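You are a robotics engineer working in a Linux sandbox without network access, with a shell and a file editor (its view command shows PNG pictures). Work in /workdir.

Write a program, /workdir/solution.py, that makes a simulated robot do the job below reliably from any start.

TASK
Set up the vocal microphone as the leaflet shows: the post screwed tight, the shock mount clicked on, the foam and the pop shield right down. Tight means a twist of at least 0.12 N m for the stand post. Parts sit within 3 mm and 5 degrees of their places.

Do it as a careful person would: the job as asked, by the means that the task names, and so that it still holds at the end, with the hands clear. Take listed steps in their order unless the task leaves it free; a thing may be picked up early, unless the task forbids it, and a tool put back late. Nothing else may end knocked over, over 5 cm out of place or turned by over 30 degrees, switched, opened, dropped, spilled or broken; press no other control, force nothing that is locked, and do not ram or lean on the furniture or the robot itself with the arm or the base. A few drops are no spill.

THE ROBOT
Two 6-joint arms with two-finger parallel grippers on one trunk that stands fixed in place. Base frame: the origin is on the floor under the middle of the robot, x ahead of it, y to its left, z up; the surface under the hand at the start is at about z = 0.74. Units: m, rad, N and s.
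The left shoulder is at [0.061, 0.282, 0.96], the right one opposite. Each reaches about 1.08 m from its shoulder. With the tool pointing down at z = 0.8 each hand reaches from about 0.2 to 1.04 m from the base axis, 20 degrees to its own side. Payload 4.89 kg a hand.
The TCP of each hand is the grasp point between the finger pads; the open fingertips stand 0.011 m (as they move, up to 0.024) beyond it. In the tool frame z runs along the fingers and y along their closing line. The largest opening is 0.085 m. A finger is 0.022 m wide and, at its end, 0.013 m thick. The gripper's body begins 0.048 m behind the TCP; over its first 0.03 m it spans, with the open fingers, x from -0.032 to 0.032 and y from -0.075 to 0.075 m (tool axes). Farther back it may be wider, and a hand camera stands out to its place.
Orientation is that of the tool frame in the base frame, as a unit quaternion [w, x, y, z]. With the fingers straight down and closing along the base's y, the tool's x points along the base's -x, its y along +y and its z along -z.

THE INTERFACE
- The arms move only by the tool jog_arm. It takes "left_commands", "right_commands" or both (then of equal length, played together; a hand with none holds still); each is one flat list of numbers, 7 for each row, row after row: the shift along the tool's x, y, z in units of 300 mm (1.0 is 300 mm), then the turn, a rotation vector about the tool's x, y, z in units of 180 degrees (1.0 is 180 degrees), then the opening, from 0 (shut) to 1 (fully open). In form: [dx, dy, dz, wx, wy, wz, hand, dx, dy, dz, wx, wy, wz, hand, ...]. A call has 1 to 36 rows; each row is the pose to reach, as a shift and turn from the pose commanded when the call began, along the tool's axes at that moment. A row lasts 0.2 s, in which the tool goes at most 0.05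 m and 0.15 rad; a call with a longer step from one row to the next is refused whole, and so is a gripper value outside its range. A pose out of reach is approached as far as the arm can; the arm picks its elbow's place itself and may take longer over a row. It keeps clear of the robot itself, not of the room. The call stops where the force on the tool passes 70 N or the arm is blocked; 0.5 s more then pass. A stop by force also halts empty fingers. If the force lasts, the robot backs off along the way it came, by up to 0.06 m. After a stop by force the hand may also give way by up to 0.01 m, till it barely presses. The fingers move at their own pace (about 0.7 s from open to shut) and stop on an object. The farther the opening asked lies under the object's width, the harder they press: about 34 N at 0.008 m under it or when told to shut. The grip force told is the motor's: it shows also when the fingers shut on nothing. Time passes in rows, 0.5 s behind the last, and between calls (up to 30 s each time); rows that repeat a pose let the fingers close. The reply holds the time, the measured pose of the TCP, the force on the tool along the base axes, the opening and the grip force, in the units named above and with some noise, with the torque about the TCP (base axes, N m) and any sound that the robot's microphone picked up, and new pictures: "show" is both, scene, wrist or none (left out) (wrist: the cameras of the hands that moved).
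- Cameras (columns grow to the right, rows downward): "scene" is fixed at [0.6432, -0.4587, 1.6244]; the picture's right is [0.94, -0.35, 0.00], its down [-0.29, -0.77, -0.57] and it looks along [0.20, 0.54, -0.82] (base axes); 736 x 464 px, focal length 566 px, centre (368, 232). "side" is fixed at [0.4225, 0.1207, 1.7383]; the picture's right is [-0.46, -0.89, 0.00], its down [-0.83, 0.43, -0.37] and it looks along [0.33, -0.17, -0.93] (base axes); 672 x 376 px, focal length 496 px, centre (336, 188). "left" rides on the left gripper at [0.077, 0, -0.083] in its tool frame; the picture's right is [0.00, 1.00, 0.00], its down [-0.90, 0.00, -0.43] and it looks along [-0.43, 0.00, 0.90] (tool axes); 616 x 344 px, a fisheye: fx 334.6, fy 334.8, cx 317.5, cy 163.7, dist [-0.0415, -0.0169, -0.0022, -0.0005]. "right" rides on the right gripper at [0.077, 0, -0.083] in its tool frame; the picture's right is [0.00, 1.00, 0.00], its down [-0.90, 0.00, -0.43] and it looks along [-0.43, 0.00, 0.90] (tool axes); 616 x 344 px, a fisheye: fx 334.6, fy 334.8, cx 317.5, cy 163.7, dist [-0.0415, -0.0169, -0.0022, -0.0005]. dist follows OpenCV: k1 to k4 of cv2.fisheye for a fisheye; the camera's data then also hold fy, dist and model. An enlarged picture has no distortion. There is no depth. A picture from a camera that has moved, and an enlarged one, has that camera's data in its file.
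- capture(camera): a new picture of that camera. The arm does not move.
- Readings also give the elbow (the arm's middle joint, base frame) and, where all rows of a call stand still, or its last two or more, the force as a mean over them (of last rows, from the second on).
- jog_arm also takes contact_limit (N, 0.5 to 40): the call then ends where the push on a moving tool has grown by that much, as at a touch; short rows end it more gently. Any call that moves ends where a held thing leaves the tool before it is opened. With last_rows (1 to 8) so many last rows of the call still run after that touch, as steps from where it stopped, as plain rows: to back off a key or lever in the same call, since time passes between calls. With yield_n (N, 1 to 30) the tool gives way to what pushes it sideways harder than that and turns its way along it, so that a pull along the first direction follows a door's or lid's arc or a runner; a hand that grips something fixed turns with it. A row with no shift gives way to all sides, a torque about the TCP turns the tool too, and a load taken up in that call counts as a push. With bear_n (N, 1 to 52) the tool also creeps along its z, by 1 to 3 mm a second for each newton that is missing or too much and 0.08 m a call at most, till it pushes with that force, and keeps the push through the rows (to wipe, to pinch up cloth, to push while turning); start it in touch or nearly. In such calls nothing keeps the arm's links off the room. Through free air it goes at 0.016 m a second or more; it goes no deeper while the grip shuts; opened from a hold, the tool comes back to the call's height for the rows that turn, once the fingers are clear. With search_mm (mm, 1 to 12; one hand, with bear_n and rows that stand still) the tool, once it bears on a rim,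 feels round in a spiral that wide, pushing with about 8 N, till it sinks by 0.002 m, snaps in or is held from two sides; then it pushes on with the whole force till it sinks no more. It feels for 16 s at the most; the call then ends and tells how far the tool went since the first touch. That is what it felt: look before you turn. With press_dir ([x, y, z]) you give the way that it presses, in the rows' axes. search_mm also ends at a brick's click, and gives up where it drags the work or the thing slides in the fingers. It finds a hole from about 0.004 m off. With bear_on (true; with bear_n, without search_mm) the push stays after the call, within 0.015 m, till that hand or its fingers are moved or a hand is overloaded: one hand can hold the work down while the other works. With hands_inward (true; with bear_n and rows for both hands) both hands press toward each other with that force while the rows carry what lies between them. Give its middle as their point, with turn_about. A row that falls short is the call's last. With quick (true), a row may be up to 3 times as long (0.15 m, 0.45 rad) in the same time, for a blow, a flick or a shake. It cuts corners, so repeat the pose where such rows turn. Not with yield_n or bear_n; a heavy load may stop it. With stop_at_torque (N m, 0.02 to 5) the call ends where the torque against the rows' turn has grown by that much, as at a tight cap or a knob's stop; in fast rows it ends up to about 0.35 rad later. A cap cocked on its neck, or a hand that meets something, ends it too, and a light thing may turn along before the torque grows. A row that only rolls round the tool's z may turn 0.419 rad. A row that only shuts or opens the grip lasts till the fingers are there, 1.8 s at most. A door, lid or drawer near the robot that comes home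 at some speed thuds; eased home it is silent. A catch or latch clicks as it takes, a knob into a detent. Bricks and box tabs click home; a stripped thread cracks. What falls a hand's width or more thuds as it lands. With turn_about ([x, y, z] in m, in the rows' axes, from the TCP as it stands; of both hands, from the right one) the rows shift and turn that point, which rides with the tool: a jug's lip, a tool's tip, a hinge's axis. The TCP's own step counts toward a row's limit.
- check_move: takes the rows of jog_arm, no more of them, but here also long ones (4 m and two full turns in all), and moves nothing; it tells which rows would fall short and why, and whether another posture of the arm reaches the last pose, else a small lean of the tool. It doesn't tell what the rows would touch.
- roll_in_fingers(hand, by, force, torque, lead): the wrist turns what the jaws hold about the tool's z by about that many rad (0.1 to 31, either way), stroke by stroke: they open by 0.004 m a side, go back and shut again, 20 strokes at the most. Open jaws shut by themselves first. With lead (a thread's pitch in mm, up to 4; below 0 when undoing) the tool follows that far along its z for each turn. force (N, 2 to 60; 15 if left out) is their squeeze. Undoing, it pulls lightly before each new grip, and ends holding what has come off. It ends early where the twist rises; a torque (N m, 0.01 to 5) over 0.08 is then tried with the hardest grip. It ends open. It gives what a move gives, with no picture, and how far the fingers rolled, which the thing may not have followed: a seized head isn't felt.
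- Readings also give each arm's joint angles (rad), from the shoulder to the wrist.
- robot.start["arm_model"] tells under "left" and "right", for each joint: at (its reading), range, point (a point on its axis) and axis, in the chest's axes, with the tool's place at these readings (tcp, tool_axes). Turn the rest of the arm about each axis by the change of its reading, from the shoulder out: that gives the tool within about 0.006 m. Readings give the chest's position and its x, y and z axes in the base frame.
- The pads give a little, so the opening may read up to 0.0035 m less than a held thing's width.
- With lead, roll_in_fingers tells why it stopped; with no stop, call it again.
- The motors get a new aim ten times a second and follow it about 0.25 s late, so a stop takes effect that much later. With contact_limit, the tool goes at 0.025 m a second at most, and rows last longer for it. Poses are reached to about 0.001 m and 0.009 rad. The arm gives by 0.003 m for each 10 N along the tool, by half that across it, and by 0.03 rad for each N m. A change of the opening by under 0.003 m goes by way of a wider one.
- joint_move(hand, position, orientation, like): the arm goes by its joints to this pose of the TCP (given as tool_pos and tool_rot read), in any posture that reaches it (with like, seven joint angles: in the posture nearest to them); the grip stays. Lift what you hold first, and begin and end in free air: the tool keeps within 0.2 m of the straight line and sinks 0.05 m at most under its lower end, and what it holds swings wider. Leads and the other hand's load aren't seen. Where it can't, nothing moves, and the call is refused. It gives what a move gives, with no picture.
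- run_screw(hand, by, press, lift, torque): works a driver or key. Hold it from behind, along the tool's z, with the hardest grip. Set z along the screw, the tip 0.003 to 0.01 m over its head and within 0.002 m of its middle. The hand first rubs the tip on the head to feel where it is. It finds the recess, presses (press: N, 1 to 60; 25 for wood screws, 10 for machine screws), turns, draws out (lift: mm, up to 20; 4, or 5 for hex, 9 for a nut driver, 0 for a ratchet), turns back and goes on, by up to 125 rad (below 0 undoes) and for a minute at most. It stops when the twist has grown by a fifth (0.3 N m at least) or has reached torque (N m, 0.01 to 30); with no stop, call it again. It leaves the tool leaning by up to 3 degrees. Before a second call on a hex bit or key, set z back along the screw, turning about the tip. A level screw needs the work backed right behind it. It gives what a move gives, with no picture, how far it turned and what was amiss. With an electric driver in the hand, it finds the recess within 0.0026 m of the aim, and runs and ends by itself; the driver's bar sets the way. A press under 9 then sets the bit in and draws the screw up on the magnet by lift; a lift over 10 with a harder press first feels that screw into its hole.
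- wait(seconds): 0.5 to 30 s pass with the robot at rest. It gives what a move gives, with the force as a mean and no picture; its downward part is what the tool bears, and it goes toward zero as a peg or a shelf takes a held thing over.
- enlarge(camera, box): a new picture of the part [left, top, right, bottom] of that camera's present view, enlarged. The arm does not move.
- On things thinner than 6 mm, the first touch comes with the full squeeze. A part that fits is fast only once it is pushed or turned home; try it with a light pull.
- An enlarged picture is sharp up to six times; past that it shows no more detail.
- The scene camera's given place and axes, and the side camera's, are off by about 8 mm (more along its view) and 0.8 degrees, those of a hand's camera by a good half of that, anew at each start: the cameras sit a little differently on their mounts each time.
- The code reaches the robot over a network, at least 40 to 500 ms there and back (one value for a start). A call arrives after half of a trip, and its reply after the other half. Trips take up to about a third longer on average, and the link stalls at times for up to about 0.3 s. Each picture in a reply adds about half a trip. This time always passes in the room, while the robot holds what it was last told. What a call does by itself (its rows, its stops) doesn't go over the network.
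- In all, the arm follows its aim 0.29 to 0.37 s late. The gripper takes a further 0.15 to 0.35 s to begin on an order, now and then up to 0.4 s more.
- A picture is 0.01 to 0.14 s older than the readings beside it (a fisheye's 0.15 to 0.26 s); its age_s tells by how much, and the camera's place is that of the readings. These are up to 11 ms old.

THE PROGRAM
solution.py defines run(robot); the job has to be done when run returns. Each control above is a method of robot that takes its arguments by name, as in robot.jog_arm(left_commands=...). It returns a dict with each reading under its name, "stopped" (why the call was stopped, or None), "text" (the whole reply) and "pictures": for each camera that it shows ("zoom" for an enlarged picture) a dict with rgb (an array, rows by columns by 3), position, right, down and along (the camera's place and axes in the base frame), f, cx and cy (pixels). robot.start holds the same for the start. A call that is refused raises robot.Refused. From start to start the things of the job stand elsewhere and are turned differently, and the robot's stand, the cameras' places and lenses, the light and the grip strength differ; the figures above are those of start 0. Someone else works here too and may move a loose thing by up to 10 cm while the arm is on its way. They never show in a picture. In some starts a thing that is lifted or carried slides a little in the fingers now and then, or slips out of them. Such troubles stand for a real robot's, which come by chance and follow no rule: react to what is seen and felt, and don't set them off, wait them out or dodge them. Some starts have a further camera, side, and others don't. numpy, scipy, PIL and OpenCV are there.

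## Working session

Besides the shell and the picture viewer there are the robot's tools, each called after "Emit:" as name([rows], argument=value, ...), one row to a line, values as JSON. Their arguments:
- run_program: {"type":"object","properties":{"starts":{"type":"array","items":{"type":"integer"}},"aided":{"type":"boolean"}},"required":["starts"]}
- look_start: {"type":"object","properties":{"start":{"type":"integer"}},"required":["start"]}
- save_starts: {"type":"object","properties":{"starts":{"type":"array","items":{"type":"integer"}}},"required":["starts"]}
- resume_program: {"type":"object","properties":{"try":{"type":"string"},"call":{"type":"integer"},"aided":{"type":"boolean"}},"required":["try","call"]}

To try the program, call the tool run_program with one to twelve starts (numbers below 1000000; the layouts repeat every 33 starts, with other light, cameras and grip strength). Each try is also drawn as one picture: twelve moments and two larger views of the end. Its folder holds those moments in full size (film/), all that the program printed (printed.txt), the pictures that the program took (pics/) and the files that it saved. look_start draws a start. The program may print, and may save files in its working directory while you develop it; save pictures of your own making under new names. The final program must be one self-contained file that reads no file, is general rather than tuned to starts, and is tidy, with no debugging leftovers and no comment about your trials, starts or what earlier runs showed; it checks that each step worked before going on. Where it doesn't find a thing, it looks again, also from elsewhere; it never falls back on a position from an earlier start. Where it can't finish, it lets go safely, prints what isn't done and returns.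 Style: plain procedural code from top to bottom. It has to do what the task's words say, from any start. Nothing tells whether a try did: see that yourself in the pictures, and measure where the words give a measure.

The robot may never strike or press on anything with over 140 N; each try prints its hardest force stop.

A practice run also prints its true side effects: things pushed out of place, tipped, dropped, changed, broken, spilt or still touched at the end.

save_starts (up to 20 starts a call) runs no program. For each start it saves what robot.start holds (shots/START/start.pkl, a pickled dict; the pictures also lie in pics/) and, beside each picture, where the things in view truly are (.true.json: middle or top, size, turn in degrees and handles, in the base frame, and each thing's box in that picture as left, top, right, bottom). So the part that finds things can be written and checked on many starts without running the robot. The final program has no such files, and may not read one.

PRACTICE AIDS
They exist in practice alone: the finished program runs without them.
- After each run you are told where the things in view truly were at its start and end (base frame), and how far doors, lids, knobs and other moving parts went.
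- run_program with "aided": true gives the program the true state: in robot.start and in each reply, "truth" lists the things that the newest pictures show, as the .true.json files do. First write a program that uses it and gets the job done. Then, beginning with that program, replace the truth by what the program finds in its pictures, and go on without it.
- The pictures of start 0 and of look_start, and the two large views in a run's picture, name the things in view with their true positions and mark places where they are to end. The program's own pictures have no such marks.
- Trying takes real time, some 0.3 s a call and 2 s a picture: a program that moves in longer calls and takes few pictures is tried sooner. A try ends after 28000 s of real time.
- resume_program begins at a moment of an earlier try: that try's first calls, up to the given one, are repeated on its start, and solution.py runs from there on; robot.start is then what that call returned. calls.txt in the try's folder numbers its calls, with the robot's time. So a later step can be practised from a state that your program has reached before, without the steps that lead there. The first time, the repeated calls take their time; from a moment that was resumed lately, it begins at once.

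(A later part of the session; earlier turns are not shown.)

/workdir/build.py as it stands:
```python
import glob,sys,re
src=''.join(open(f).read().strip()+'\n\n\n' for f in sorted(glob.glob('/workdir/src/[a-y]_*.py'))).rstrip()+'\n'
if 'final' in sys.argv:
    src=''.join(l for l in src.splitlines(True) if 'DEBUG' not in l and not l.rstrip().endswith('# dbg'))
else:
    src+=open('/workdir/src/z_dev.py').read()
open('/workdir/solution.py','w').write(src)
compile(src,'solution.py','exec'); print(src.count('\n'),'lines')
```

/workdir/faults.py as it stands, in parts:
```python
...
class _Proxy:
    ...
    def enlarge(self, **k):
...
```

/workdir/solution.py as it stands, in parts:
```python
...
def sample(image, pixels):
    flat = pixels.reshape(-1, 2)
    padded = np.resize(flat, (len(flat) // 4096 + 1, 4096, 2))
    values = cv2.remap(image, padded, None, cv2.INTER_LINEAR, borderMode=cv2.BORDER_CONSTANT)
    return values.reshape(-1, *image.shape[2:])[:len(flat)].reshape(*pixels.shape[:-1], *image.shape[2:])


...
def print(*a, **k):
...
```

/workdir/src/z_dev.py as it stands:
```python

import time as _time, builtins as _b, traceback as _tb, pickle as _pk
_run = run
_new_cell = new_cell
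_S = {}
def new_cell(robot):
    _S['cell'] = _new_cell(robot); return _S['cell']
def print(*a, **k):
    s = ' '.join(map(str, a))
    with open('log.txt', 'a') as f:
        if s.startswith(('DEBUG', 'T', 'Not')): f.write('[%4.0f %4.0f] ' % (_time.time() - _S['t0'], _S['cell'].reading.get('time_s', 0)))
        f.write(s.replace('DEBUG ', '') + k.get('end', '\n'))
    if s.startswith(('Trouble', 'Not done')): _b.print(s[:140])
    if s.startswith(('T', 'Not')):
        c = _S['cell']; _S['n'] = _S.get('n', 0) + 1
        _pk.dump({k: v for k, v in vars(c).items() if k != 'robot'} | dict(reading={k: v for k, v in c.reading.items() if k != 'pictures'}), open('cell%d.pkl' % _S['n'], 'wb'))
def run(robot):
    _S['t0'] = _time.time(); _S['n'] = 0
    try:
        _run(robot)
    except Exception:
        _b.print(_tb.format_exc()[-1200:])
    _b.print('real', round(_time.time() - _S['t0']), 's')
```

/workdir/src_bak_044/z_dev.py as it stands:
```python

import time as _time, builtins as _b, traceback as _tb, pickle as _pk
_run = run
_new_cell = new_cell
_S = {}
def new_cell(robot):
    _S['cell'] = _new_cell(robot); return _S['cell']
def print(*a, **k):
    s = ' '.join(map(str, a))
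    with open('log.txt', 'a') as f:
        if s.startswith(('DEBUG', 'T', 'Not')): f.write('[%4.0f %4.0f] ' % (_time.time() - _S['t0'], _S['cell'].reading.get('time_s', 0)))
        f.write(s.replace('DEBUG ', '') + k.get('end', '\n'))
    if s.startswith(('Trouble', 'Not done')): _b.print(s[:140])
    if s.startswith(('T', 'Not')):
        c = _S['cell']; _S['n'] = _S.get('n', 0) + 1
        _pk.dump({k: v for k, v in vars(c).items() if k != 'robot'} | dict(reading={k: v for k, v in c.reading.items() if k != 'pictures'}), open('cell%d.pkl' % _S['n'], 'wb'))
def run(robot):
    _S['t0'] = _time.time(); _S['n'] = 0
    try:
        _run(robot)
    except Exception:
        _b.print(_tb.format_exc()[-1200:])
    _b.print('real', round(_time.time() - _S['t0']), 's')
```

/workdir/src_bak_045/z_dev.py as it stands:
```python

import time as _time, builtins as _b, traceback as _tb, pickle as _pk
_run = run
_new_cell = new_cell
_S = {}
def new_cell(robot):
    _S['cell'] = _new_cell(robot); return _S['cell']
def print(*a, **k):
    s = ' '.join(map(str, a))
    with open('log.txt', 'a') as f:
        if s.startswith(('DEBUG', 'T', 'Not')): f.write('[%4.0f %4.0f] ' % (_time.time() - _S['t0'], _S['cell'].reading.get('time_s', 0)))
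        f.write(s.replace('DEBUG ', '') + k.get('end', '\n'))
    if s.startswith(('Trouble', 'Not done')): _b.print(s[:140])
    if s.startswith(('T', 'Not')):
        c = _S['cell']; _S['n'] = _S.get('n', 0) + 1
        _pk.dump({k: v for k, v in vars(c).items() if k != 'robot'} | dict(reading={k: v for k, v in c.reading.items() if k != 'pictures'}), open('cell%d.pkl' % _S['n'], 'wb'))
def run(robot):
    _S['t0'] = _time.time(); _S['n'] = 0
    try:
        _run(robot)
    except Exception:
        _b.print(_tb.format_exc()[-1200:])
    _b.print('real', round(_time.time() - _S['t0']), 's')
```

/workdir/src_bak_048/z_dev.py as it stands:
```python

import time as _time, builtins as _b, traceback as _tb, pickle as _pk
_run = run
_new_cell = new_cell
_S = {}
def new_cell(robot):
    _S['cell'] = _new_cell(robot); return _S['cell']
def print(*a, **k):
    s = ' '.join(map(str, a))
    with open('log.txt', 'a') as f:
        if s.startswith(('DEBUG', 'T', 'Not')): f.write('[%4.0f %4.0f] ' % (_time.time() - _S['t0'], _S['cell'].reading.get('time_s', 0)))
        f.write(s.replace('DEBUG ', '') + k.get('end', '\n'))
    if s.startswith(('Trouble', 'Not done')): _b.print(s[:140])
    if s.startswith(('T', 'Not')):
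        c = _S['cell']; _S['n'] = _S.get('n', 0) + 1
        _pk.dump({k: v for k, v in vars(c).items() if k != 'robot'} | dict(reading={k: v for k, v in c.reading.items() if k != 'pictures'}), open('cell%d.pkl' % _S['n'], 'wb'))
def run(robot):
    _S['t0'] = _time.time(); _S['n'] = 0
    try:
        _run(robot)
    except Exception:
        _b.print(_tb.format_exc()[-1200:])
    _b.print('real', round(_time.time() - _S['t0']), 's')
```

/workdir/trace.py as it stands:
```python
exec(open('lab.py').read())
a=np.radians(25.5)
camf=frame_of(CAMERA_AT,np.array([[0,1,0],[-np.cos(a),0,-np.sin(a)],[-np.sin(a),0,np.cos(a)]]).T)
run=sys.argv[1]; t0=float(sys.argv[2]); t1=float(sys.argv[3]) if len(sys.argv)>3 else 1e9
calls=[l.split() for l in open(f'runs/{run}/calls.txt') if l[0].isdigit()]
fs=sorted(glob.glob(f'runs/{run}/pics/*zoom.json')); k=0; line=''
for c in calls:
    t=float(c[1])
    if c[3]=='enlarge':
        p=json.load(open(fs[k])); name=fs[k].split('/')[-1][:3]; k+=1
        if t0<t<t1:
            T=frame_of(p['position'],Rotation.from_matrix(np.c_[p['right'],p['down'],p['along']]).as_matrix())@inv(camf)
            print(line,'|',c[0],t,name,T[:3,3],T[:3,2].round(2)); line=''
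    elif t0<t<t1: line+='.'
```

View /workdir/v/a.png

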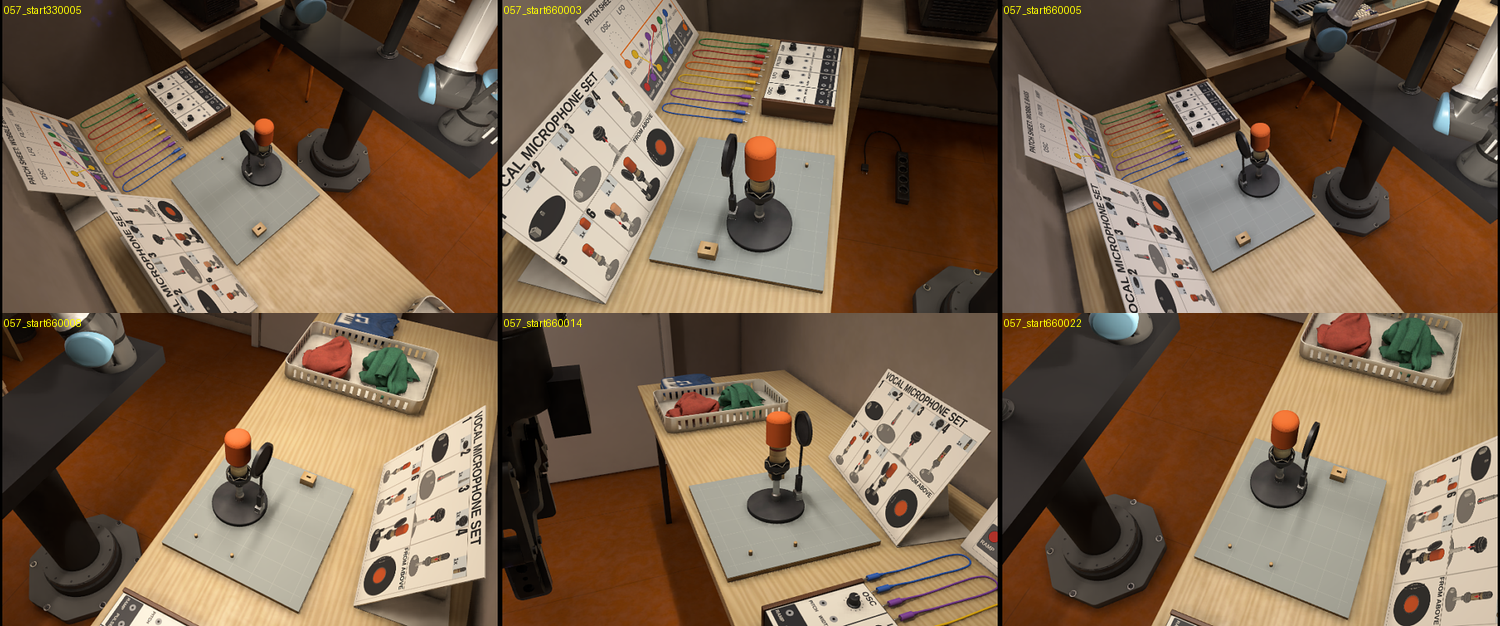

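```bash
cd /workdir && cut -c1-170 runs/057_start660022/log.txt | sed -n '/The post is on/,/The shock mount is on/p' | head -50; echo; cut -c1-170 runs/057_start660005/log.txt | sed -n '/grasp post/,/The post is on/p' | head -50
```

```text
[ 407  265] The post is on.
[ 416  265] grasp shock mount left cost 0.91 pitch 0 [-0.  0. 39.] 79
[ 427  286] close shock mount [-0.2  0.3 -0. ] 0.85 124
   reach [0.4 0.2 1.1] [ 2. -1. -4.]
[ 430  293] Trouble: the fingers did not close well on the shock mount
[ 486  362] found base (array([0.6666, 0.0857, 0.752 ]), 0) 0.74 2467
[ 490  362] found pop shield (array([0.7968, 0.1585, 0.7517]), 1) 0.81 2187
[ 492  362] found foam (array([ 0.8397, -0.0836,  0.752 ]), 0) 0.87 954
[ 495  362] found microphone (array([ 0.9212, -0.118 ,  0.7522]), 46) 0.76 1314
[ 502  362] found shock mount (array([ 0.7151, -0.0601,  0.752 ]), 0) 0.78 1325
[ 505  362] grasp shock mount left cost 0.27 pitch 0 [-0.  0. 39.] 79
[ 516  388] close shock mount [-0.1  0.1 -0. ] 0.88 124
   reach [-0.4  0.6  0.2] [-1. -2. -4.]
[ 530  406]  stack [ 0.2 -0.3  0. ] 0.79 424 held [ 1.7  0.5 -0.5] 0.76 193 off [-0.1 -0.9 50.5] 0.5
   reach [ 1.4  0.2 -0.2] [1. 3. 2.]
   reach2 [ 0.4 -0.   0.8]
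[ 539  411]  stack [0.  0.1 0. ] 0.8 398 held [-0.4  0.3  0.1] 0.71 198 off [-0.  -0.1 21.9] 0.9
   reach [-0.2 -0.5  0.6] [-4.  1. -0.]
[ 546  418] pushed [-0.4  0.4  0.3] [-4.0, 2.2, 13.8] 1 None
[ 554  427]  stack [-0.2 -0.1  0. ] 0.77 299 inspect shock mount [0.4 0.1 0.4] 0.5 0.77
[ 555  427] The shock mount is on.

[ 266   69] grasp post left cost 3.98 pitch 0 [ 0.  0. 46.] 36
[ 280  107] close post [ 0.1 -0.  -0. ] 0.83 89
   reach [ 1.7 -0.7 -1.4] [ 4. -0.  0.]
   reach2 [-0.2  0.2 -0.2]
[ 300  127]  stack [0.2 0.1 0. ] 0.68 367 held [ 0.1 -0.3  0.5] 0.53 56 off [ 2.6  0.6 45.8] 0.3
[ 304  131] Trouble: the post has slipped out of the fingers
[ 362  210] found base (array([0.6946, 0.0677, 0.752 ]), 0) 0.75 2534
[ 363  210] found pop shield (array([0.8451, 0.2307, 0.7523]), 1) 0.87 1986
[ 365  210] found foam (array([0.8997, 0.134 , 0.752 ]), 0) 0.95 966
[ 367  210] found microphone (array([0.8962, 0.0288, 0.752 ]), 0) 0.86 1755
[ 370  210] found shock mount (array([ 0.7625, -0.1161,  0.74  ]), 0) 0.8 1285
[ 430  210] found post (array([0.6976, 0.0654, 0.7828]), 76) 0.75 845
[ 456  261] examined post [0.6977 0.065  0.7831] 77 0.9 226
[ 494  261] grasp post right cost 22.44 pitch 75 [-15.   0.  35.] 36
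[ 511  305] close post [0.4 0.4 0. ] 0.93 72
   reach [ 2. -1. -4.] [ 2. -4. -1.]
   reach2 [-0.8  0.6  0.6]
[ 559  315] handover left 4.1 pitch 0 [-0.  0. 85.] gap 15
held [ 0.5  2.7 -0.1] 0.8 100 [ 610  355] measured
   reach [1.9 3.8 0.1] [-2.  6. -0.]
   reach2 [ 0.3  0.4 -0. ]
[ 635  384]  stack [0.1 0.4 0. ] 0.78 392 held [ 0.7 -1.1  0.7] 0.88 97 off [-2.7  3.2 49. ] 0.3
   reach [-0.6  0.7 -0.6] [-0. -3. -2.]
[ 641  389]  stack [-0.1 -0.2  0. ] 0.75 349 held [-0.4 -0.2 -0.1] 0.86 100 off [ 0.8 -0.6 16.3] 0.4
   reach [-0.8  0.7 -0.7] [-0. -2. -1.]
   reach2 [-0.4  0.2 -0.1]
[ 646  397] pushed [1.  0.2 6.3] [-0.5, 0.0, -0.3] 0 stopped in row 7 (le
[ 660  411]  stack [-0.   0.2  0. ] 0.83 402 inspect post [-0.2  0.   5.5] 0.1 0.84
[ 668  427]  stack [ 0.3 -0.3  0. ] 0.98 153    reach [ 2.2 -0.7 -0.8] [ 4. -0. -2.]
   reach2 [-0.2  0.4  0.5]
[ 671  433] screw left -2.5 3.1 5.5
[ 682  446]  stroke 4.2 [4.4, 2.8, 1.7] 0.0215 0
[ 696  462]  stroke 8.4 [0.4, 3.5, 2.4] 0.0218 0
[ 710  478]  stroke 12.6 [1.5, 2.3, -0.4] 0.0214 0
[ 723  494]  stroke 16.8 [1.0, 2.4, 0.8] 0.0216 0
[ 736  510]  stroke 21.0 [-3.3, 2.2, 1.0] 0.0223 0
[ 758  533] twists [0.09, 0.13, 0.17, 0.15, 0.16, 0.17, 0.14, 0.15, 0.19, 0.18, 0.26]
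[ 758  533]  stroke 22.2 [-0.8, -3.1, 0.1] 0.0216 0.182
[ 766  544]  stack [ 0.6 -0.6  0. ] 0.72 342 inspect post [0.2 0.3 0.4] 0.1 0.85
[ 767  544] The post is on.
```

```bash
cd /workdir && python build.py final && awk 'length>120' solution.py; grep -n -i "debug\|dbg\|open(\|pickle\|truth" solution.py; python -m pyflakes solution.py 2>&1 | head; python - <<'EOF'
import re,ast
s=open('/workdir/solution.py').read()
t=ast.parse(s)
names=set()
for n in t.body:
    if isinstance(n,(ast.FunctionDef,ast.ClassDef)): names.add(n.name)
    elif isinstance(n,ast.Assign):
        for x in n.targets:
            for y in ast.walk(x):
                if isinstance(y,ast.Name): names.add(y.id)
print([n for n in names if len(re.findall(r'\b'+n+r'\b',s))<2])
import random
random.seed(58); print([(x,x%33) for x in random.sample(range(2000,999999),30)])
EOF
cp solution.py final_058.py; rm -rf src_bak_058; cp -r src src_bak_058; wc -l solution.py
```

```text
1808 lines
python3.13: No module named pyflakes
['run']
[(610968, 6), (208734, 9), (217717, 16), (776179, 19), (675153, 6), (994461, 6), (212941, 25), (45208, 31), (203756, 14), (473229, 9), (427092, 6), (372614, 11), (991213, 25), (303905, 8), (846534, 18), (921521, 29), (274938, 15), (473934, 21), (844944, 12), (647222, 26), (441385, 10), (299717, 11), (916187, 8), (610181, 11), (111690, 18), (15033, 18), (515433, 6), (225853, 1), (494789, 20), (792638, 11)]
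1808 solution.py
```

Emit:
run_program(starts=[610968,208734,217717,776179,212941,45208])

```text
start 610968: the program ran to its end; ended at 549 s after 223 calls; force stops 0; side effects: none; picture: runs/058_start610968/film.png
truly, at the start (base frame, m): round stand base middle [0.689, 0.084, 0.769], turned 12.0 degrees; vocal microphone middle [0.952, -0.041, 0.814], turned 100.0 degrees; foam windscreen middle [0.88, 0.084, 0.786], turned -18.0 degrees; pop shield middle [0.868, 0.181, 0.864], turned -90.0 degrees; stand post middle [0.666, -0.087, 0.79], turned -109.0 degrees; shock mount middle [0.791, -0.128, 0.778], turned 111.0 degrees; synthesiser tuning knob middle [0.775, -0.337, 0.803], turned to -0.0 degrees (shut -135.0, open 135.0); synthesiser speed knob middle [0.775, -0.409, 0.803], turned to -0.0 degrees (shut -135.0, open 135.0); desk synthesiser middle [0.723, -0.445, 0.769], turned -90.0 degrees; synthesiser brightness knob middle [0.775, -0.481, 0.803], turned to -0.0 degrees (shut -135.0, open 135.0)
truly, at the end (base frame, m): round stand base middle [0.69, 0.085, 0.769], turned 12.0 degrees; vocal microphone middle [0.69, 0.085, 0.92], turned 113.0 degrees; foam windscreen middle [0.691, 0.085, 0.962], turned -54.0 degrees; pop shield middle [0.632, 0.072, 0.88], turned -168.0 degrees; stand post middle [0.69, 0.085, 0.811], turned -78.0 degrees; shock mount middle [0.69, 0.085, 0.859], turned 79.0 degrees
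truly, parts that move: synthesiser tuning knob turns from -135 (shut) to 135 (open) degrees: -0 at the start, -0 to -0 on the way, -0 at the end; synthesiser speed knob turns from -135 (shut) to 135 (open) degrees: -0 at the start, -0 to -0 on the way, -0 at the end; synthesiser brightness knob turns from -135 (shut) to 135 (open) degrees: -0 at the start, -0 to -0 on the way, -0 at the end
The post is on.
The shock mount is on.
The microphone is on.
The foam is on.
The pop shield is on.

start 208734: the program ran to its end; ended at 1050 s after 331 calls; force stops 0; side effects: vm post on the floor; picture: runs/058_start208734/film.png
truly, at the start (base frame, m): round stand base middle [0.65, 0.121, 0.769], turned -95.0 degrees; vocal microphone middle [0.812, -0.209, 0.802], turned 3.0 degrees; foam windscreen middle [0.778, 0.016, 0.786], turned -147.0 degrees; pop shield middle [0.814, 0.139, 0.864], turned -95.0 degrees; stand post middle [0.619, -0.185, 0.778], turned 157.0 degrees; shock mount middle [0.701, -0.208, 0.766], turned 123.0 degrees; synthesiser tuning knob middle [0.725, -0.337, 0.803], turned to -0.0 degrees (shut -135.0, open 135.0); synthesiser speed knob middle [0.725, -0.409, 0.803], turned to -0.0 degrees (shut -135.0, open 135.0); synthesiser brightness knob middle [0.725, -0.481, 0.803], turned to -0.0 degrees (shut -135.0, open 135.0); desk synthesiser middle [0.673, -0.445, 0.769], turned -90.0 degrees; synthesiser loudness knob middle [0.725, -0.553, 0.803], turned to -0.0 degrees (shut -135.0, open 135.0); purple patch plug middle [0.826, -0.357, 0.746], turned -90.0 degrees; purple patch plug middle [0.826, -0.323, 0.746], turned -90.0 degrees; yellow patch plug middle [0.826, -0.393, 0.746], turned -90.0 degrees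; blue patch plug middle [0.826, -0.287, 0.746], turned -90.0 degrees; yellow patch plug middle [0.826, -0.427, 0.746], turned -90.0 degrees
truly, at the end (base frame, m): round stand base middle [0.65, 0.121, 0.769], turned -95.0 degrees; vocal microphone middle [0.812, -0.209, 0.802], turned 3.0 degrees; foam windscreen middle [0.778, 0.016, 0.786], turned -147.0 degrees; pop shield middle [0.814, 0.139, 0.864], turned -95.0 degrees; stand post middle [0.377, -0.15, 0.01], turned -142.0 degrees; shock mount middle [0.701, -0.208, 0.766], turned 123.0 degrees
truly, parts that move: synthesiser tuning knob turns from -135 (shut) to 135 (open) degrees: -0 at the start, -0 to -0 on the way, -0 at the end; synthesiser speed knob turns from -135 (shut) to 135 (open) degrees: -0 at the start, -0 to -0 on the way, -0 at the end; synthesiser brightness knob turns from -135 (shut) to 135 (open) degrees: -0 at the start, -0 to -0 on the way, -0 at the end; synthesiser loudness knob turns from -135 (shut) to 135 (open) degrees: -0 at the start, -0 to -0 on the way, -0 at the end
Trouble: the post has slipped out of the fingers
Trouble: the post has slipped out of the fingers
Trouble: could not find the post
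Trouble: could not find the post
Trouble: could not find the post
Not done: post, shock mount, microphone, foam, pop shield

start 217717: the program ran to its end; ended at 591 s after 243 calls; force stops 0; side effects: none; picture: runs/058_start217717/film.png
truly, at the start (base frame, m): round stand base middle [0.714, 0.26, 0.769], turned 84.0 degrees; vocal microphone middle [0.949, -0.164, 0.762], turned 178.0 degrees; foam windscreen middle [0.86, 0.02, 0.786], turned 22.0 degrees; pop shield middle [0.85, 0.251, 0.864], turned -90.0 degrees; stand post middle [0.66, -0.112, 0.778], turned -96.0 degrees; shock mount middle [0.818, -0.07, 0.778], turned 82.0 degrees; synthesiser tuning knob middle [0.775, -0.237, 0.803], turned to -0.0 degrees (shut -135.0, open 135.0); synthesiser speed knob middle [0.775, -0.309, 0.803], turned to -0.0 degrees (shut -135.0, open 135.0); desk synthesiser middle [0.723, -0.345, 0.769], turned -90.0 degrees; synthesiser brightness knob middle [0.775, -0.381, 0.803], turned to -0.0 degrees (shut -135.0, open 135.0); synthesiser loudness knob middle [0.775, -0.453, 0.803], turned to -0.0 degrees (shut -135.0, open 135.0); blue patch plug middle [0.875, -0.189, 0.746], turned -89.0 degrees; blue patch plug middle [0.876, -0.168, 0.746], turned -82.0 degrees; purple patch plug middle [0.876, -0.226, 0.746], turned -91.0 degrees; red t-shirt middle [0.737, 0.771, 0.774]; purple patch plug middle [0.876, -0.257, 0.746], turned -90.0 degrees
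truly, at the end (base frame, m): round stand base middle [0.713, 0.259, 0.769], turned 84.0 degrees; vocal microphone middle [0.713, 0.259, 0.92], turned 6.0 degrees; foam windscreen middle [0.712, 0.26, 0.962], turned 46.0 degrees; pop shield middle [0.707, 0.205, 0.88], turned -96.0 degrees; stand post middle [0.713, 0.259, 0.811], turned -7.0 degrees; shock mount middle [0.713, 0.259, 0.859], turned 109.0 degrees
truly, parts that move: synthesiser tuning knob turns from -135 (shut) to 135 (open) degrees: -0 at the start, -0 to -0 on the way, -0 at the end; synthesiser speed knob turns from -135 (shut) to 135 (open) degrees: -0 at the start, -0 to -0 on the way, -0 at the end; synthesiser brightness knob turns from -135 (shut) to 135 (open) degrees: -0 at the start, -0 to -0 on the way, -0 at the end; synthesiser loudness knob turns from -135 (shut) to 135 (open) degrees: -0 at the start, -0 to -0 on the way, -0 at the end
The post is on.
The shock mount is on.
The microphone is on.
The foam is on.
The pop shield is on.

start 776179: the program ran to its end; ended at 606 s after 223 calls; force stops 0; side effects: none; picture: runs/058_start776179/film.png
truly, at the start (base frame, m): round stand base middle [0.625, 0.092, 0.769], turned -162.0 degrees; vocal microphone middle [0.815, -0.08, 0.814], turned -169.0 degrees; foam windscreen middle [0.788, 0.231, 0.774], turned -11.0 degrees; pop shield middle [0.8, 0.151, 0.864], turned -90.0 degrees; stand post middle [0.567, -0.062, 0.79], turned 35.0 degrees; shock mount middle [0.725, -0.168, 0.778], turned -83.0 degrees; synthesiser tuning knob middle [0.725, -0.337, 0.803], turned to -0.0 degrees (shut -135.0, open 135.0); synthesiser speed knob middle [0.725, -0.409, 0.803], turned to -0.0 degrees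 (shut -135.0, open 135.0); desk synthesiser middle [0.673, -0.445, 0.769], turned -90.0 degrees; synthesiser brightness knob middle [0.725, -0.481, 0.803], turned to -0.0 degrees (shut -135.0, open 135.0); blue patch plug middle [0.826, -0.253, 0.746], turned -90.0 degrees; blue patch plug middle [0.826, -0.287, 0.746], turned -90.0 degrees; purple patch plug middle [0.826, -0.323, 0.746], turned -90.0 degrees; purple patch plug middle [0.826, -0.357, 0.746], turned -90.0 degrees; yellow patch plug middle [0.826, -0.393, 0.746], turned -90.0 degrees; red t-shirt middle [0.687, 0.671, 0.774]
truly, at the end (base frame, m): round stand base middle [0.623, 0.092, 0.769], turned -162.0 degrees; vocal microphone middle [0.623, 0.091, 0.92], turned -157.0 degrees; foam windscreen middle [0.622, 0.091, 0.962], turned 66.0 degrees; pop shield middle [0.675, 0.108, 0.88], turned -162.0 degrees; stand post middle [0.623, 0.092, 0.811], turned 30.0 degrees; shock mount middle [0.623, 0.092, 0.859], turned -50.0 degrees
truly, parts that move: synthesiser tuning knob turns from -135 (shut) to 135 (open) degrees: -0 at the start, -0 to -0 on the way, -0 at the end; synthesiser speed knob turns from -135 (shut) to 135 (open) degrees: -0 at the start, -0 to -0 on the way, -0 at the end; synthesiser brightness knob turns from -135 (shut) to 135 (open) degrees: -0 at the start, -0 to -0 on the way, -0 at the end; synthesiser loudness knob turns from -135 (shut) to 135 (open) degrees: -0 at the start, -0 to -0 on the way, -0 at the end
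The post is on.
The shock mount is on.
The microphone is on.
The foam is on.
The pop shield is on.

start 212941: the program ran to its end; ended at 554 s after 239 calls; force stops 0; side effects: none; picture: runs/058_start212941/film.png
truly, at the start (base frame, m): round stand base middle [0.618, 0.053, 0.769], turned -123.0 degrees; vocal microphone middle [0.829, -0.066, 0.814], turned -173.0 degrees; foam windscreen middle [0.837, 0.048, 0.786], turned -117.0 degrees; pop shield middle [0.8, 0.151, 0.864], turned -90.0 degrees; stand post middle [0.617, -0.201, 0.778], turned 0.0 degrees; shock mount middle [0.693, -0.201, 0.763], turned -158.0 degrees; synthesiser tuning knob middle [0.725, -0.337, 0.803], turned to -0.0 degrees (shut -135.0, open 135.0); synthesiser speed knob middle [0.725, -0.409, 0.803], turned to -0.0 degrees (shut -135.0, open 135.0); desk synthesiser middle [0.673, -0.445, 0.769], turned -90.0 degrees; synthesiser brightness knob middle [0.725, -0.481, 0.803], turned to -0.0 degrees (shut -135.0, open 135.0); synthesiser loudness knob middle [0.725, -0.553, 0.803], turned to -0.0 degrees (shut -135.0, open 135.0); purple patch plug middle [0.826, -0.323, 0.746], turned -90.0 degrees; blue patch plug middle [0.826, -0.287, 0.746], turned -90.0 degrees; purple patch plug middle [0.826, -0.357, 0.746], turned -90.0 degrees; blue patch plug middle [0.826, -0.253, 0.746], turned -90.0 degrees; yellow patch plug middle [0.826, -0.393, 0.746], turned -90.0 degrees
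truly, at the end (base frame, m): round stand base middle [0.618, 0.053, 0.769], turned -123.0 degrees; vocal microphone middle [0.617, 0.054, 0.92], turned -161.0 degrees; foam windscreen middle [0.617, 0.053, 0.962], turned -137.0 degrees; pop shield middle [0.649, 0.101, 0.88], turned -123.0 degrees; stand post middle [0.618, 0.053, 0.811], turned 64.0 degrees; shock mount middle [0.618, 0.053, 0.859], turned 15.0 degrees
truly, parts that move: synthesiser tuning knob turns from -135 (shut) to 135 (open) degrees: -0 at the start, -0 to -0 on the way, -0 at the end; synthesiser speed knob turns from -135 (shut) to 135 (open) degrees: -0 at the start, -0 to -0 on the way, -0 at the end; synthesiser brightness knob turns from -135 (shut) to 135 (open) degrees: -0 at the start, -0 to -0 on the way, -0 at the end; synthesiser loudness knob turns from -135 (shut) to 135 (open) degrees: -0 at the start, -0 to -0 on the way, -0 at the end
The post is on.
The shock mount is on.
The microphone is on.
The foam is on.
The pop shield is on.

start 45208: the program ran to its end; ended at 891 s after 336 calls; force stops 0; side effects: none; picture: runs/058_start45208/film.png
truly, at the start (base frame, m): round stand base middle [0.613, 0.159, 0.769], turned 14.0 degrees; vocal microphone middle [0.899, -0.203, 0.762], turned -1.0 degrees; foam windscreen middle [0.751, 0.061, 0.786], turned 32.0 degrees; pop shield middle [0.793, 0.212, 0.864], turned -87.0 degrees; stand post middle [0.669, -0.166, 0.778], turned 113.0 degrees; shock mount middle [0.735, -0.147, 0.763], turned -36.0 degrees; synthesiser tuning knob middle [0.725, -0.287, 0.803], turned to -0.0 degrees (shut -135.0, open 135.0); synthesiser speed knob middle [0.725, -0.359, 0.803], turned to -0.0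 degrees (shut -135.0, open 135.0); desk synthesiser middle [0.673, -0.395, 0.769], turned -90.0 degrees; synthesiser brightness knob middle [0.725, -0.431, 0.803], turned to -0.0 degrees (shut -135.0, open 135.0); synthesiser loudness knob middle [0.725, -0.503, 0.803], turned to -0.0 degrees (shut -135.0, open 135.0); purple patch plug middle [0.826, -0.273, 0.746], turned -90.0 degrees; blue patch plug middle [0.826, -0.237, 0.746], turned -90.0 degrees; purple patch plug middle [0.826, -0.307, 0.746], turned -90.0 degrees; blue patch plug middle [0.826, -0.203, 0.746], turned -90.0 degrees; yellow patch plug middle [0.826, -0.343, 0.746], turned -90.0 degrees
truly, at the end (base frame, m): round stand base middle [0.614, 0.159, 0.769], turned 14.0 degrees; vocal microphone middle [0.615, 0.159, 0.92], turned 112.0 degrees; foam windscreen middle [0.615, 0.159, 0.962], turned 45.0 degrees; pop shield middle [0.56, 0.146, 0.88], turned -167.0 degrees; stand post middle [0.614, 0.159, 0.811], turned 102.0 degrees; shock mount middle [0.614, 0.159, 0.859], turned -125.0 degrees
truly, parts that move: synthesiser tuning knob turns from -135 (shut) to 135 (open) degrees: -0 at the start, -0 to -0 on the way, -0 at the end; synthesiser speed knob turns from -135 (shut) to 135 (open) degrees: -0 at the start, -0 to -0 on the way, -0 at the end; synthesiser brightness knob turns from -135 (shut) to 135 (open) degrees: -0 at the start, -0 to -0 on the way, -0 at the end; synthesiser loudness knob turns from -135 (shut) to 135 (open) degrees: -0 at the start, -0 to -0 on the way, -0 at the end
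The post is on.
Trouble: the shock mount has slipped out of the fingers
The shock mount is on.
Trouble: the microphone has slipped out of the fingers
The microphone is on.
The foam is on.
The pop shield is on.
```

View /workdir/runs/058_start208734/film.png

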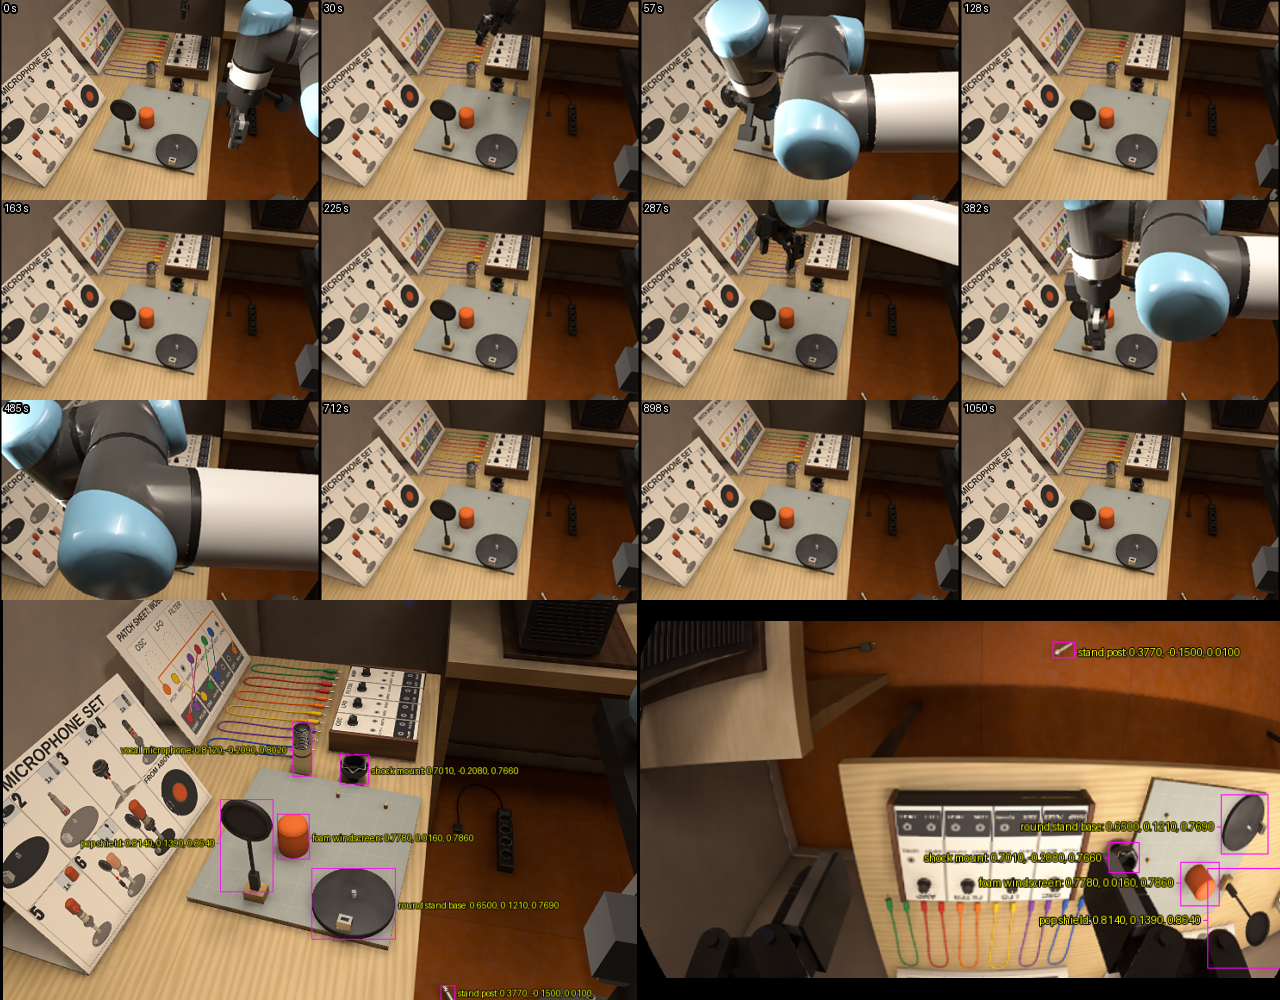

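```bash
cd /workdir && ls runs/058_start208734 runs/058_start208734/film; sed -n 1,125p runs/058_start208734/calls.txt | cut -c1-110 | awk 'NR>38' | head -90
```

```text
runs/058_start208734:
calls.txt
film
film.png
pics
printed.txt
solution.py

runs/058_start208734/film:
00_0s.png
01_30s.png
02_57s.png
03_128s.png
04_163s.png
05_225s.png
06_287s.png
07_382s.png
08_485s.png
09_712s.png
10_898s.png
11_1050s.png
39 119.1 s jog_arm
40 121.4 s jog_arm
41 128.3 s jog_arm
42 129.5 s jog_arm
43 134.9 s jog_arm
44 135.2 s enlarge
45 138.5 s jog_arm
46 138.8 s enlarge
47 141.9 s jog_arm
48 142.2 s enlarge
49 145.7 s jog_arm
50 145.9 s enlarge
51 149.2 s jog_arm
52 149.5 s enlarge
53 153.7 s jog_arm
54 154.0 s enlarge
55 160.3 s jog_arm
56 162.4 s jog_arm
57 167.4 s jog_arm
58 167.7 s enlarge
59 171.0 s jog_arm
60 171.3 s enlarge
61 174.3 s jog_arm
62 174.5 s enlarge
63 178.1 s jog_arm
64 178.4 s enlarge
65 181.7 s jog_arm
66 181.9 s enlarge
67 186.2 s jog_arm
68 186.5 s enlarge
69 192.8 s jog_arm
70 225.0 s jog_arm
71 229.2 s jog_arm
72 229.4 s enlarge
73 233.8 s jog_arm
74 235.3 s jog_arm
75 237.2 s jog_arm
76 239.6 s jog_arm
77 241.3 s jog_arm
78 243.6 s jog_arm
79 247.5 s jog_arm
80 249.6 s jog_arm
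81 255.1 s jog_arm
82 255.3 s enlarge
83 258.6 s jog_arm
84 258.9 s enlarge
85 262.0 s jog_arm
86 262.3 s enlarge
87 265.8 s jog_arm
88 266.1 s enlarge
89 269.4 s jog_arm
90 269.7 s enlarge
91 273.8 s jog_arm
92 274.1 s enlarge
93 280.4 s jog_arm
94 281.7 s jog_arm
95 286.8 s jog_arm
96 287.1 s enlarge
97 290.3 s jog_arm
98 290.6 s enlarge
99 293.6 s jog_arm
100 293.9 s enlarge
101 297.4 s jog_arm
102 297.6 s enlarge
103 300.9 s jog_arm
104 301.1 s enlarge
105 305.3 s jog_arm
106 305.5 s enlarge
107 311.9 s jog_arm
108 343.2 s jog_arm
109 347.7 s jog_arm
110 347.9 s enlarge
111 351.2 s jog_arm
112 351.5 s enlarge
113 354.6 s jog_arm
114 354.9 s enlarge
115 358.3 s jog_arm
116 358.6 s enlarge
117 361.8 s jog_arm
118 362.1 s enlarge
119 366.2 s jog_arm
120 366.4 s enlarge
121 372.8 s jog_arm
122 374.1 s jog_arm
123 378.3 s jog_arm
124 378.6 s enlarge
125 381.9 s jog_arm
```

```bash
cd /workdir && python trace.py 058_start208734 60 250; sed -n 28,42p runs/058_start208734/calls.txt; ls runs/058_start208734/pics | head -70 | tr '\n' ' '; cat src/z_dev.py; cat build.py
```

```text
. | 30 61.7 038 [0.722 0.121 1.079] [ 0.35  0.01 -0.94]
... | 34 107.5 045 [ 0.623 -0.188  0.895] [-0.  0. -1.]
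......... | 44 135.2 058 [ 0.767 -0.043  1.103] [ 0.17 -0.11 -0.98]
. | 46 138.8 061 [ 0.686 -0.138  1.084] [-0.09  0.05 -0.99]
. | 48 142.2 063 [0.599 0.084 1.082] [ 0.35 -0.25 -0.9 ]
. | 50 145.9 066 [ 0.581 -0.19   1.094] [ 0.32  0.26 -0.91]
. | 52 149.5 068 [ 0.74  -0.227  1.095] [ 0.05  0.37 -0.93]
. | 54 154.0 071 [ 0.716 -0.06   1.079] [ 0.35 -0.01 -0.94]
... | 58 167.7 076 [0.774 0.104 1.104] [ 0.17  0.11 -0.98]
. | 60 171.3 078 [0.691 0.197 1.082] [-0.09 -0.05 -1.  ]
. | 62 174.5 081 [ 0.599 -0.021  1.081] [ 0.35  0.25 -0.91]
. | 64 178.4 083 [0.587 0.245 1.098] [ 0.31 -0.27 -0.91]
. | 66 181.9 086 [0.744 0.285 1.091] [ 0.05 -0.37 -0.93]
. | 68 186.5 088 [0.724 0.12  1.078] [ 0.35  0.01 -0.94]
... | 72 229.4 094 [ 0.613 -0.182  0.895] [-0. -0. -1.]
28 57.3 s enlarge
29 61.4 s jog_arm
30 61.7 s enlarge
31 68.1 s jog_arm
32 100.2 s jog_arm
33 107.2 s jog_arm
34 107.5 s enlarge
35 111.9 s jog_arm
36 113.4 s jog_arm
37 115.3 s jog_arm
38 117.5 s jog_arm
39 119.1 s jog_arm
40 121.4 s jog_arm
41 128.3 s jog_arm
42 129.5 s jog_arm
000_left.json 000_left.png 000_right.json 000_right.png 000_scene.json 000_scene.png 000_side.json 000_side.png 007_zoom.json 007_zoom.png 010_zoom.json 010_zoom.png 012_zoom.json 012_zoom.png 015_zoom.json 015_zoom.png 017_zoom.json 017_zoom.png 020_zoom.json 020_zoom.png 026_zoom.json 026_zoom.png 028_zoom.json 028_zoom.png 031_zoom.json 031_zoom.png 033_zoom.json 033_zoom.png 036_zoom.json 036_zoom.png 038_zoom.json 038_zoom.png 045_zoom.json 045_zoom.png 058_zoom.json 058_zoom.png 061_zoom.json 061_zoom.png 063_zoom.json 063_zoom.png 066_zoom.json 066_zoom.png 068_zoom.json 068_zoom.png 071_zoom.json 071_zoom.png 076_zoom.json 076_zoom.png 078_zoom.json 078_zoom.png 081_zoom.json 081_zoom.png 083_zoom.json 083_zoom.png 086_zoom.json 086_zoom.png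 088_zoom.json 088_zoom.png 094_zoom.json 094_zoom.png 106_zoom.json 106_zoom.png 108_zoom.json 108_zoom.png 110_zoom.json 110_zoom.png 112_zoom.json 112_zoom.png 115_zoom.json 115_zoom.png 
import time as _time, builtins as _b, traceback as _tb, pickle as _pk
_run = run
_new_cell = new_cell
_S = {}
def new_cell(robot):
    _S['cell'] = _new_cell(robot); return _S['cell']
def print(*a, **k):
    s = ' '.join(map(str, a))
    with open('log.txt', 'a') as f:
        if s.startswith(('DEBUG', 'T', 'Not')): f.write('[%4.0f %4.0f] ' % (_time.time() - _S['t0'], _S['cell'].reading.get('time_s', 0)))
        f.write(s.replace('DEBUG ', '') + k.get('end', '\n'))
    if s.startswith(('Trouble', 'Not done')): _b.print(s[:140])
    if s.startswith(('T', 'Not')):
        c = _S['cell']; _S['n'] = _S.get('n', 0) + 1
        _pk.dump({k: v for k, v in vars(c).items() if k != 'robot'} | dict(reading={k: v for k, v in c.reading.items() if k != 'pictures'}), open('cell%d.pkl' % _S['n'], 'wb'))
def run(robot):
    _S['t0'] = _time.time(); _S['n'] = 0
    try:
        _run(robot)
    except Exception:
        _b.print(_tb.format_exc()[-1200:])
    _b.print('real', round(_time.time() - _S['t0']), 's')
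import glob,sys,re
src=''.join(open(f).read().strip()+'\n\n\n' for f in sorted(glob.glob('/workdir/src/[a-y]_*.py'))).rstrip()+'\n'
if 'final' in sys.argv:
    src=''.join(l for l in src.splitlines(True) if 'DEBUG' not in l and not l.rstrip().endswith('# dbg'))
else:
    src+=open('/workdir/src/z_dev.py').read()
open('/workdir/solution.py','w').write(src)
compile(src,'solution.py','exec'); print(src.count('\n'),'lines')
```

```bash
cd /workdir && python - <<'EOF'
from PIL import Image
d='runs/058_start208734/'
ims=[Image.open(d+'pics/045_zoom.png').resize((480,480)),Image.open(d+'pics/094_zoom.png').resize((480,480)),Image.open(d+'film/03_128s.png'),Image.open(d+'film/05_225s.png')]
print([i.size for i in ims])
W=Image.new('RGB',(1500,960))
W.paste(ims[0],(0,0));W.paste(ims[1],(0,480));W.paste(ims[2].resize((760,480)),(490,0));W.paste(ims[3].resize((760,480)),(490,480))
W.save('v/a.png')
EOF
```

```text
[(480, 480), (480, 480), (640, 400), (640, 400)]
```

View /workdir/v/a.png

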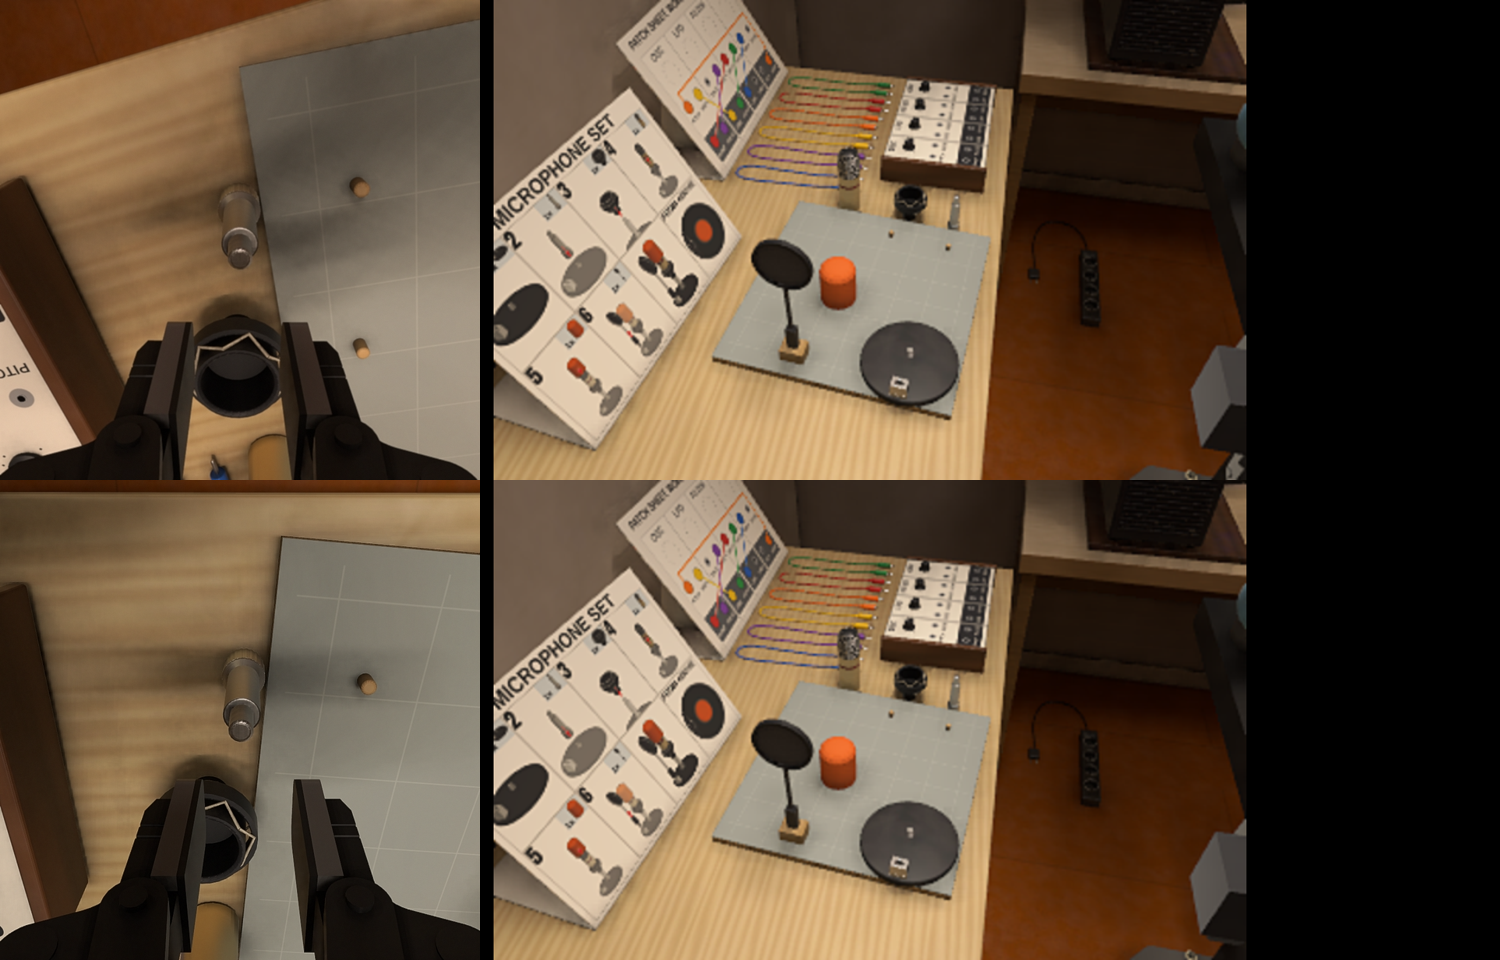

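```bash
cd /workdir && cat > solution.py <<'EOF'
def run(robot):
    s = robot.start
    print({k: v for k, v in s.items() if k.startswith('right') and 'joint' not in k})
    print(s.get('text', '')[-300:])
    robot.enlarge(camera='right', box=[200, 100, 440, 340])
    for k in range(4):
        r = robot.jog_arm(right_commands=[0, 0, -0.012 / 0.3, 0, 0, 0, 0] * 3)
        print(r['time_s'], r['right_tool_pos'], r['right_opening'], r['right_grip_force'], r['right_wrist_force'], r['stopped'])
    robot.enlarge(camera='right', box=[200, 100, 440, 340])
EOF
```

```text
(no output)
```

Emit:
resume_program(try="058_start208734", call=37)

```text
start 208734: the program ran to its end; ended at 121 s after 6 calls; force stops 0; side effects: vm post is still touched; picture: runs/059_start208734/film.png
truly, at the start (base frame, m): round stand base middle [0.65, 0.121, 0.769], turned -95.0 degrees; vocal microphone middle [0.812, -0.209, 0.802], turned 3.0 degrees; foam windscreen middle [0.778, 0.016, 0.786], turned -147.0 degrees; pop shield middle [0.814, 0.139, 0.864], turned -95.0 degrees; stand post middle [0.619, -0.185, 0.778], turned 157.0 degrees; shock mount middle [0.701, -0.208, 0.766], turned 123.0 degrees; synthesiser tuning knob middle [0.725, -0.337, 0.803], turned to -0.0 degrees (shut -135.0, open 135.0); synthesiser speed knob middle [0.725, -0.409, 0.803], turned to -0.0 degrees (shut -135.0, open 135.0); synthesiser brightness knob middle [0.725, -0.481, 0.803], turned to -0.0 degrees (shut -135.0, open 135.0); desk synthesiser middle [0.673, -0.445, 0.769], turned -90.0 degrees; synthesiser loudness knob middle [0.725, -0.553, 0.803], turned to -0.0 degrees (shut -135.0, open 135.0); purple patch plug middle [0.826, -0.357, 0.746], turned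 -90.0 degrees; purple patch plug middle [0.826, -0.323, 0.746], turned -90.0 degrees; yellow patch plug middle [0.826, -0.393, 0.746], turned -90.0 degrees; blue patch plug middle [0.826, -0.287, 0.746], turned -90.0 degrees; yellow patch plug middle [0.826, -0.427, 0.746], turned -90.0 degrees
truly, at the end (base frame, m): round stand base middle [0.65, 0.121, 0.769], turned -95.0 degrees; vocal microphone middle [0.812, -0.209, 0.802], turned 3.0 degrees; foam windscreen middle [0.778, 0.016, 0.786], turned -147.0 degrees; pop shield middle [0.814, 0.139, 0.864], turned -95.0 degrees; stand post middle [0.619, -0.184, 0.778], turned 157.0 degrees; shock mount middle [0.701, -0.208, 0.766], turned 123.0 degrees; synthesiser tuning knob middle [0.725, -0.337, 0.803], turned to -0.0 degrees (shut -135.0, open 135.0); blue patch plug middle [0.826, -0.253, 0.746], turned -90.0 degrees; microphone work board middle [0.742, -0.002, 0.757], turned -95.0 degrees; blue patch plug middle [0.826, -0.287, 0.746], turned -90.0 degrees; synthesiser speed knob middle [0.725, -0.409, 0.803], turned to -0.0 degrees (shut -135.0, open 135.0); purple patch plug middle [0.826, -0.323, 0.746], turned -90.0 degrees; desk synthesiser middle [0.673, -0.445, 0.769], turned -90.0 degrees; purple patch plug middle [0.826, -0.357, 0.746], turned -90.0 degrees; yellow patch plug middle [0.826, -0.393, 0.746], turned -90.0 degrees; synthesiser brightness knob middle [0.725, -0.481, 0.803], turned to -0.0 degrees (shut -135.0, open 135.0)
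truly, parts that move: synthesiser tuning knob turns from -135 (shut) to 135 (open) degrees: -0 at the start, -0 to -0 on the way, -0 at the end; synthesiser speed knob turns from -135 (shut) to 135 (open) degrees: -0 at the start, -0 to -0 on the way, -0 at the end; synthesiser brightness knob turns from -135 (shut) to 135 (open) degrees: -0 at the start, -0 to -0 on the way, -0 at the end; synthesiser loudness knob turns from -135 (shut) to 135 (open) degrees: -0 at the start, -0 to -0 on the way, -0 at the end
{'right_tool_pos': [0.4202, -0.4797, 1.1472], 'right_tool_rot': [0.0, -0.003, 1.0, 0.002], 'right_wrist_force': [0.4, 0.3, 0.0], 'right_mean force': [0.19, 0.13, -0.12], 'right_ft_torque': [0.01, -0.04, 0.0], 'right_opening': 0.0852, 'right_grip_force': 0.1, 'right_elbow': [-0.0666, -0.3354, 1.353]}
ight_grip_force: 0.1
right_joint angles: [-0.543, -0.363, 0.0, 1.852, 1.487, 1.567, -0.546]
right_elbow: [-0.0666, -0.3354, 1.353]
left joints allow a turn about the tool's z of: [3.316, -2.618]
chest position: [0.0001, -0.0001, 0.9599]
chest axes: [[1.0, 0.0, 0.0], [0.0, 1.0, 0.0], [0.0, 0.0, 1.0]]
115.8 [0.4195, -0.4802, 1.1594] 0.0002 28.8 [0.0, 0.5, -0.3] None
117.3 [0.4188, -0.4813, 1.1717] 0.0002 29.3 [0.0, -0.4, -0.3] None
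118.8 [0.4183, -0.4796, 1.1845] 0.0002 28.8 [-0.7, 0.2, -0.8] None
120.3 [0.4183, -0.4802, 1.1965] 0.0002 29.3 [0.1, -0.3, 0.2] None
```

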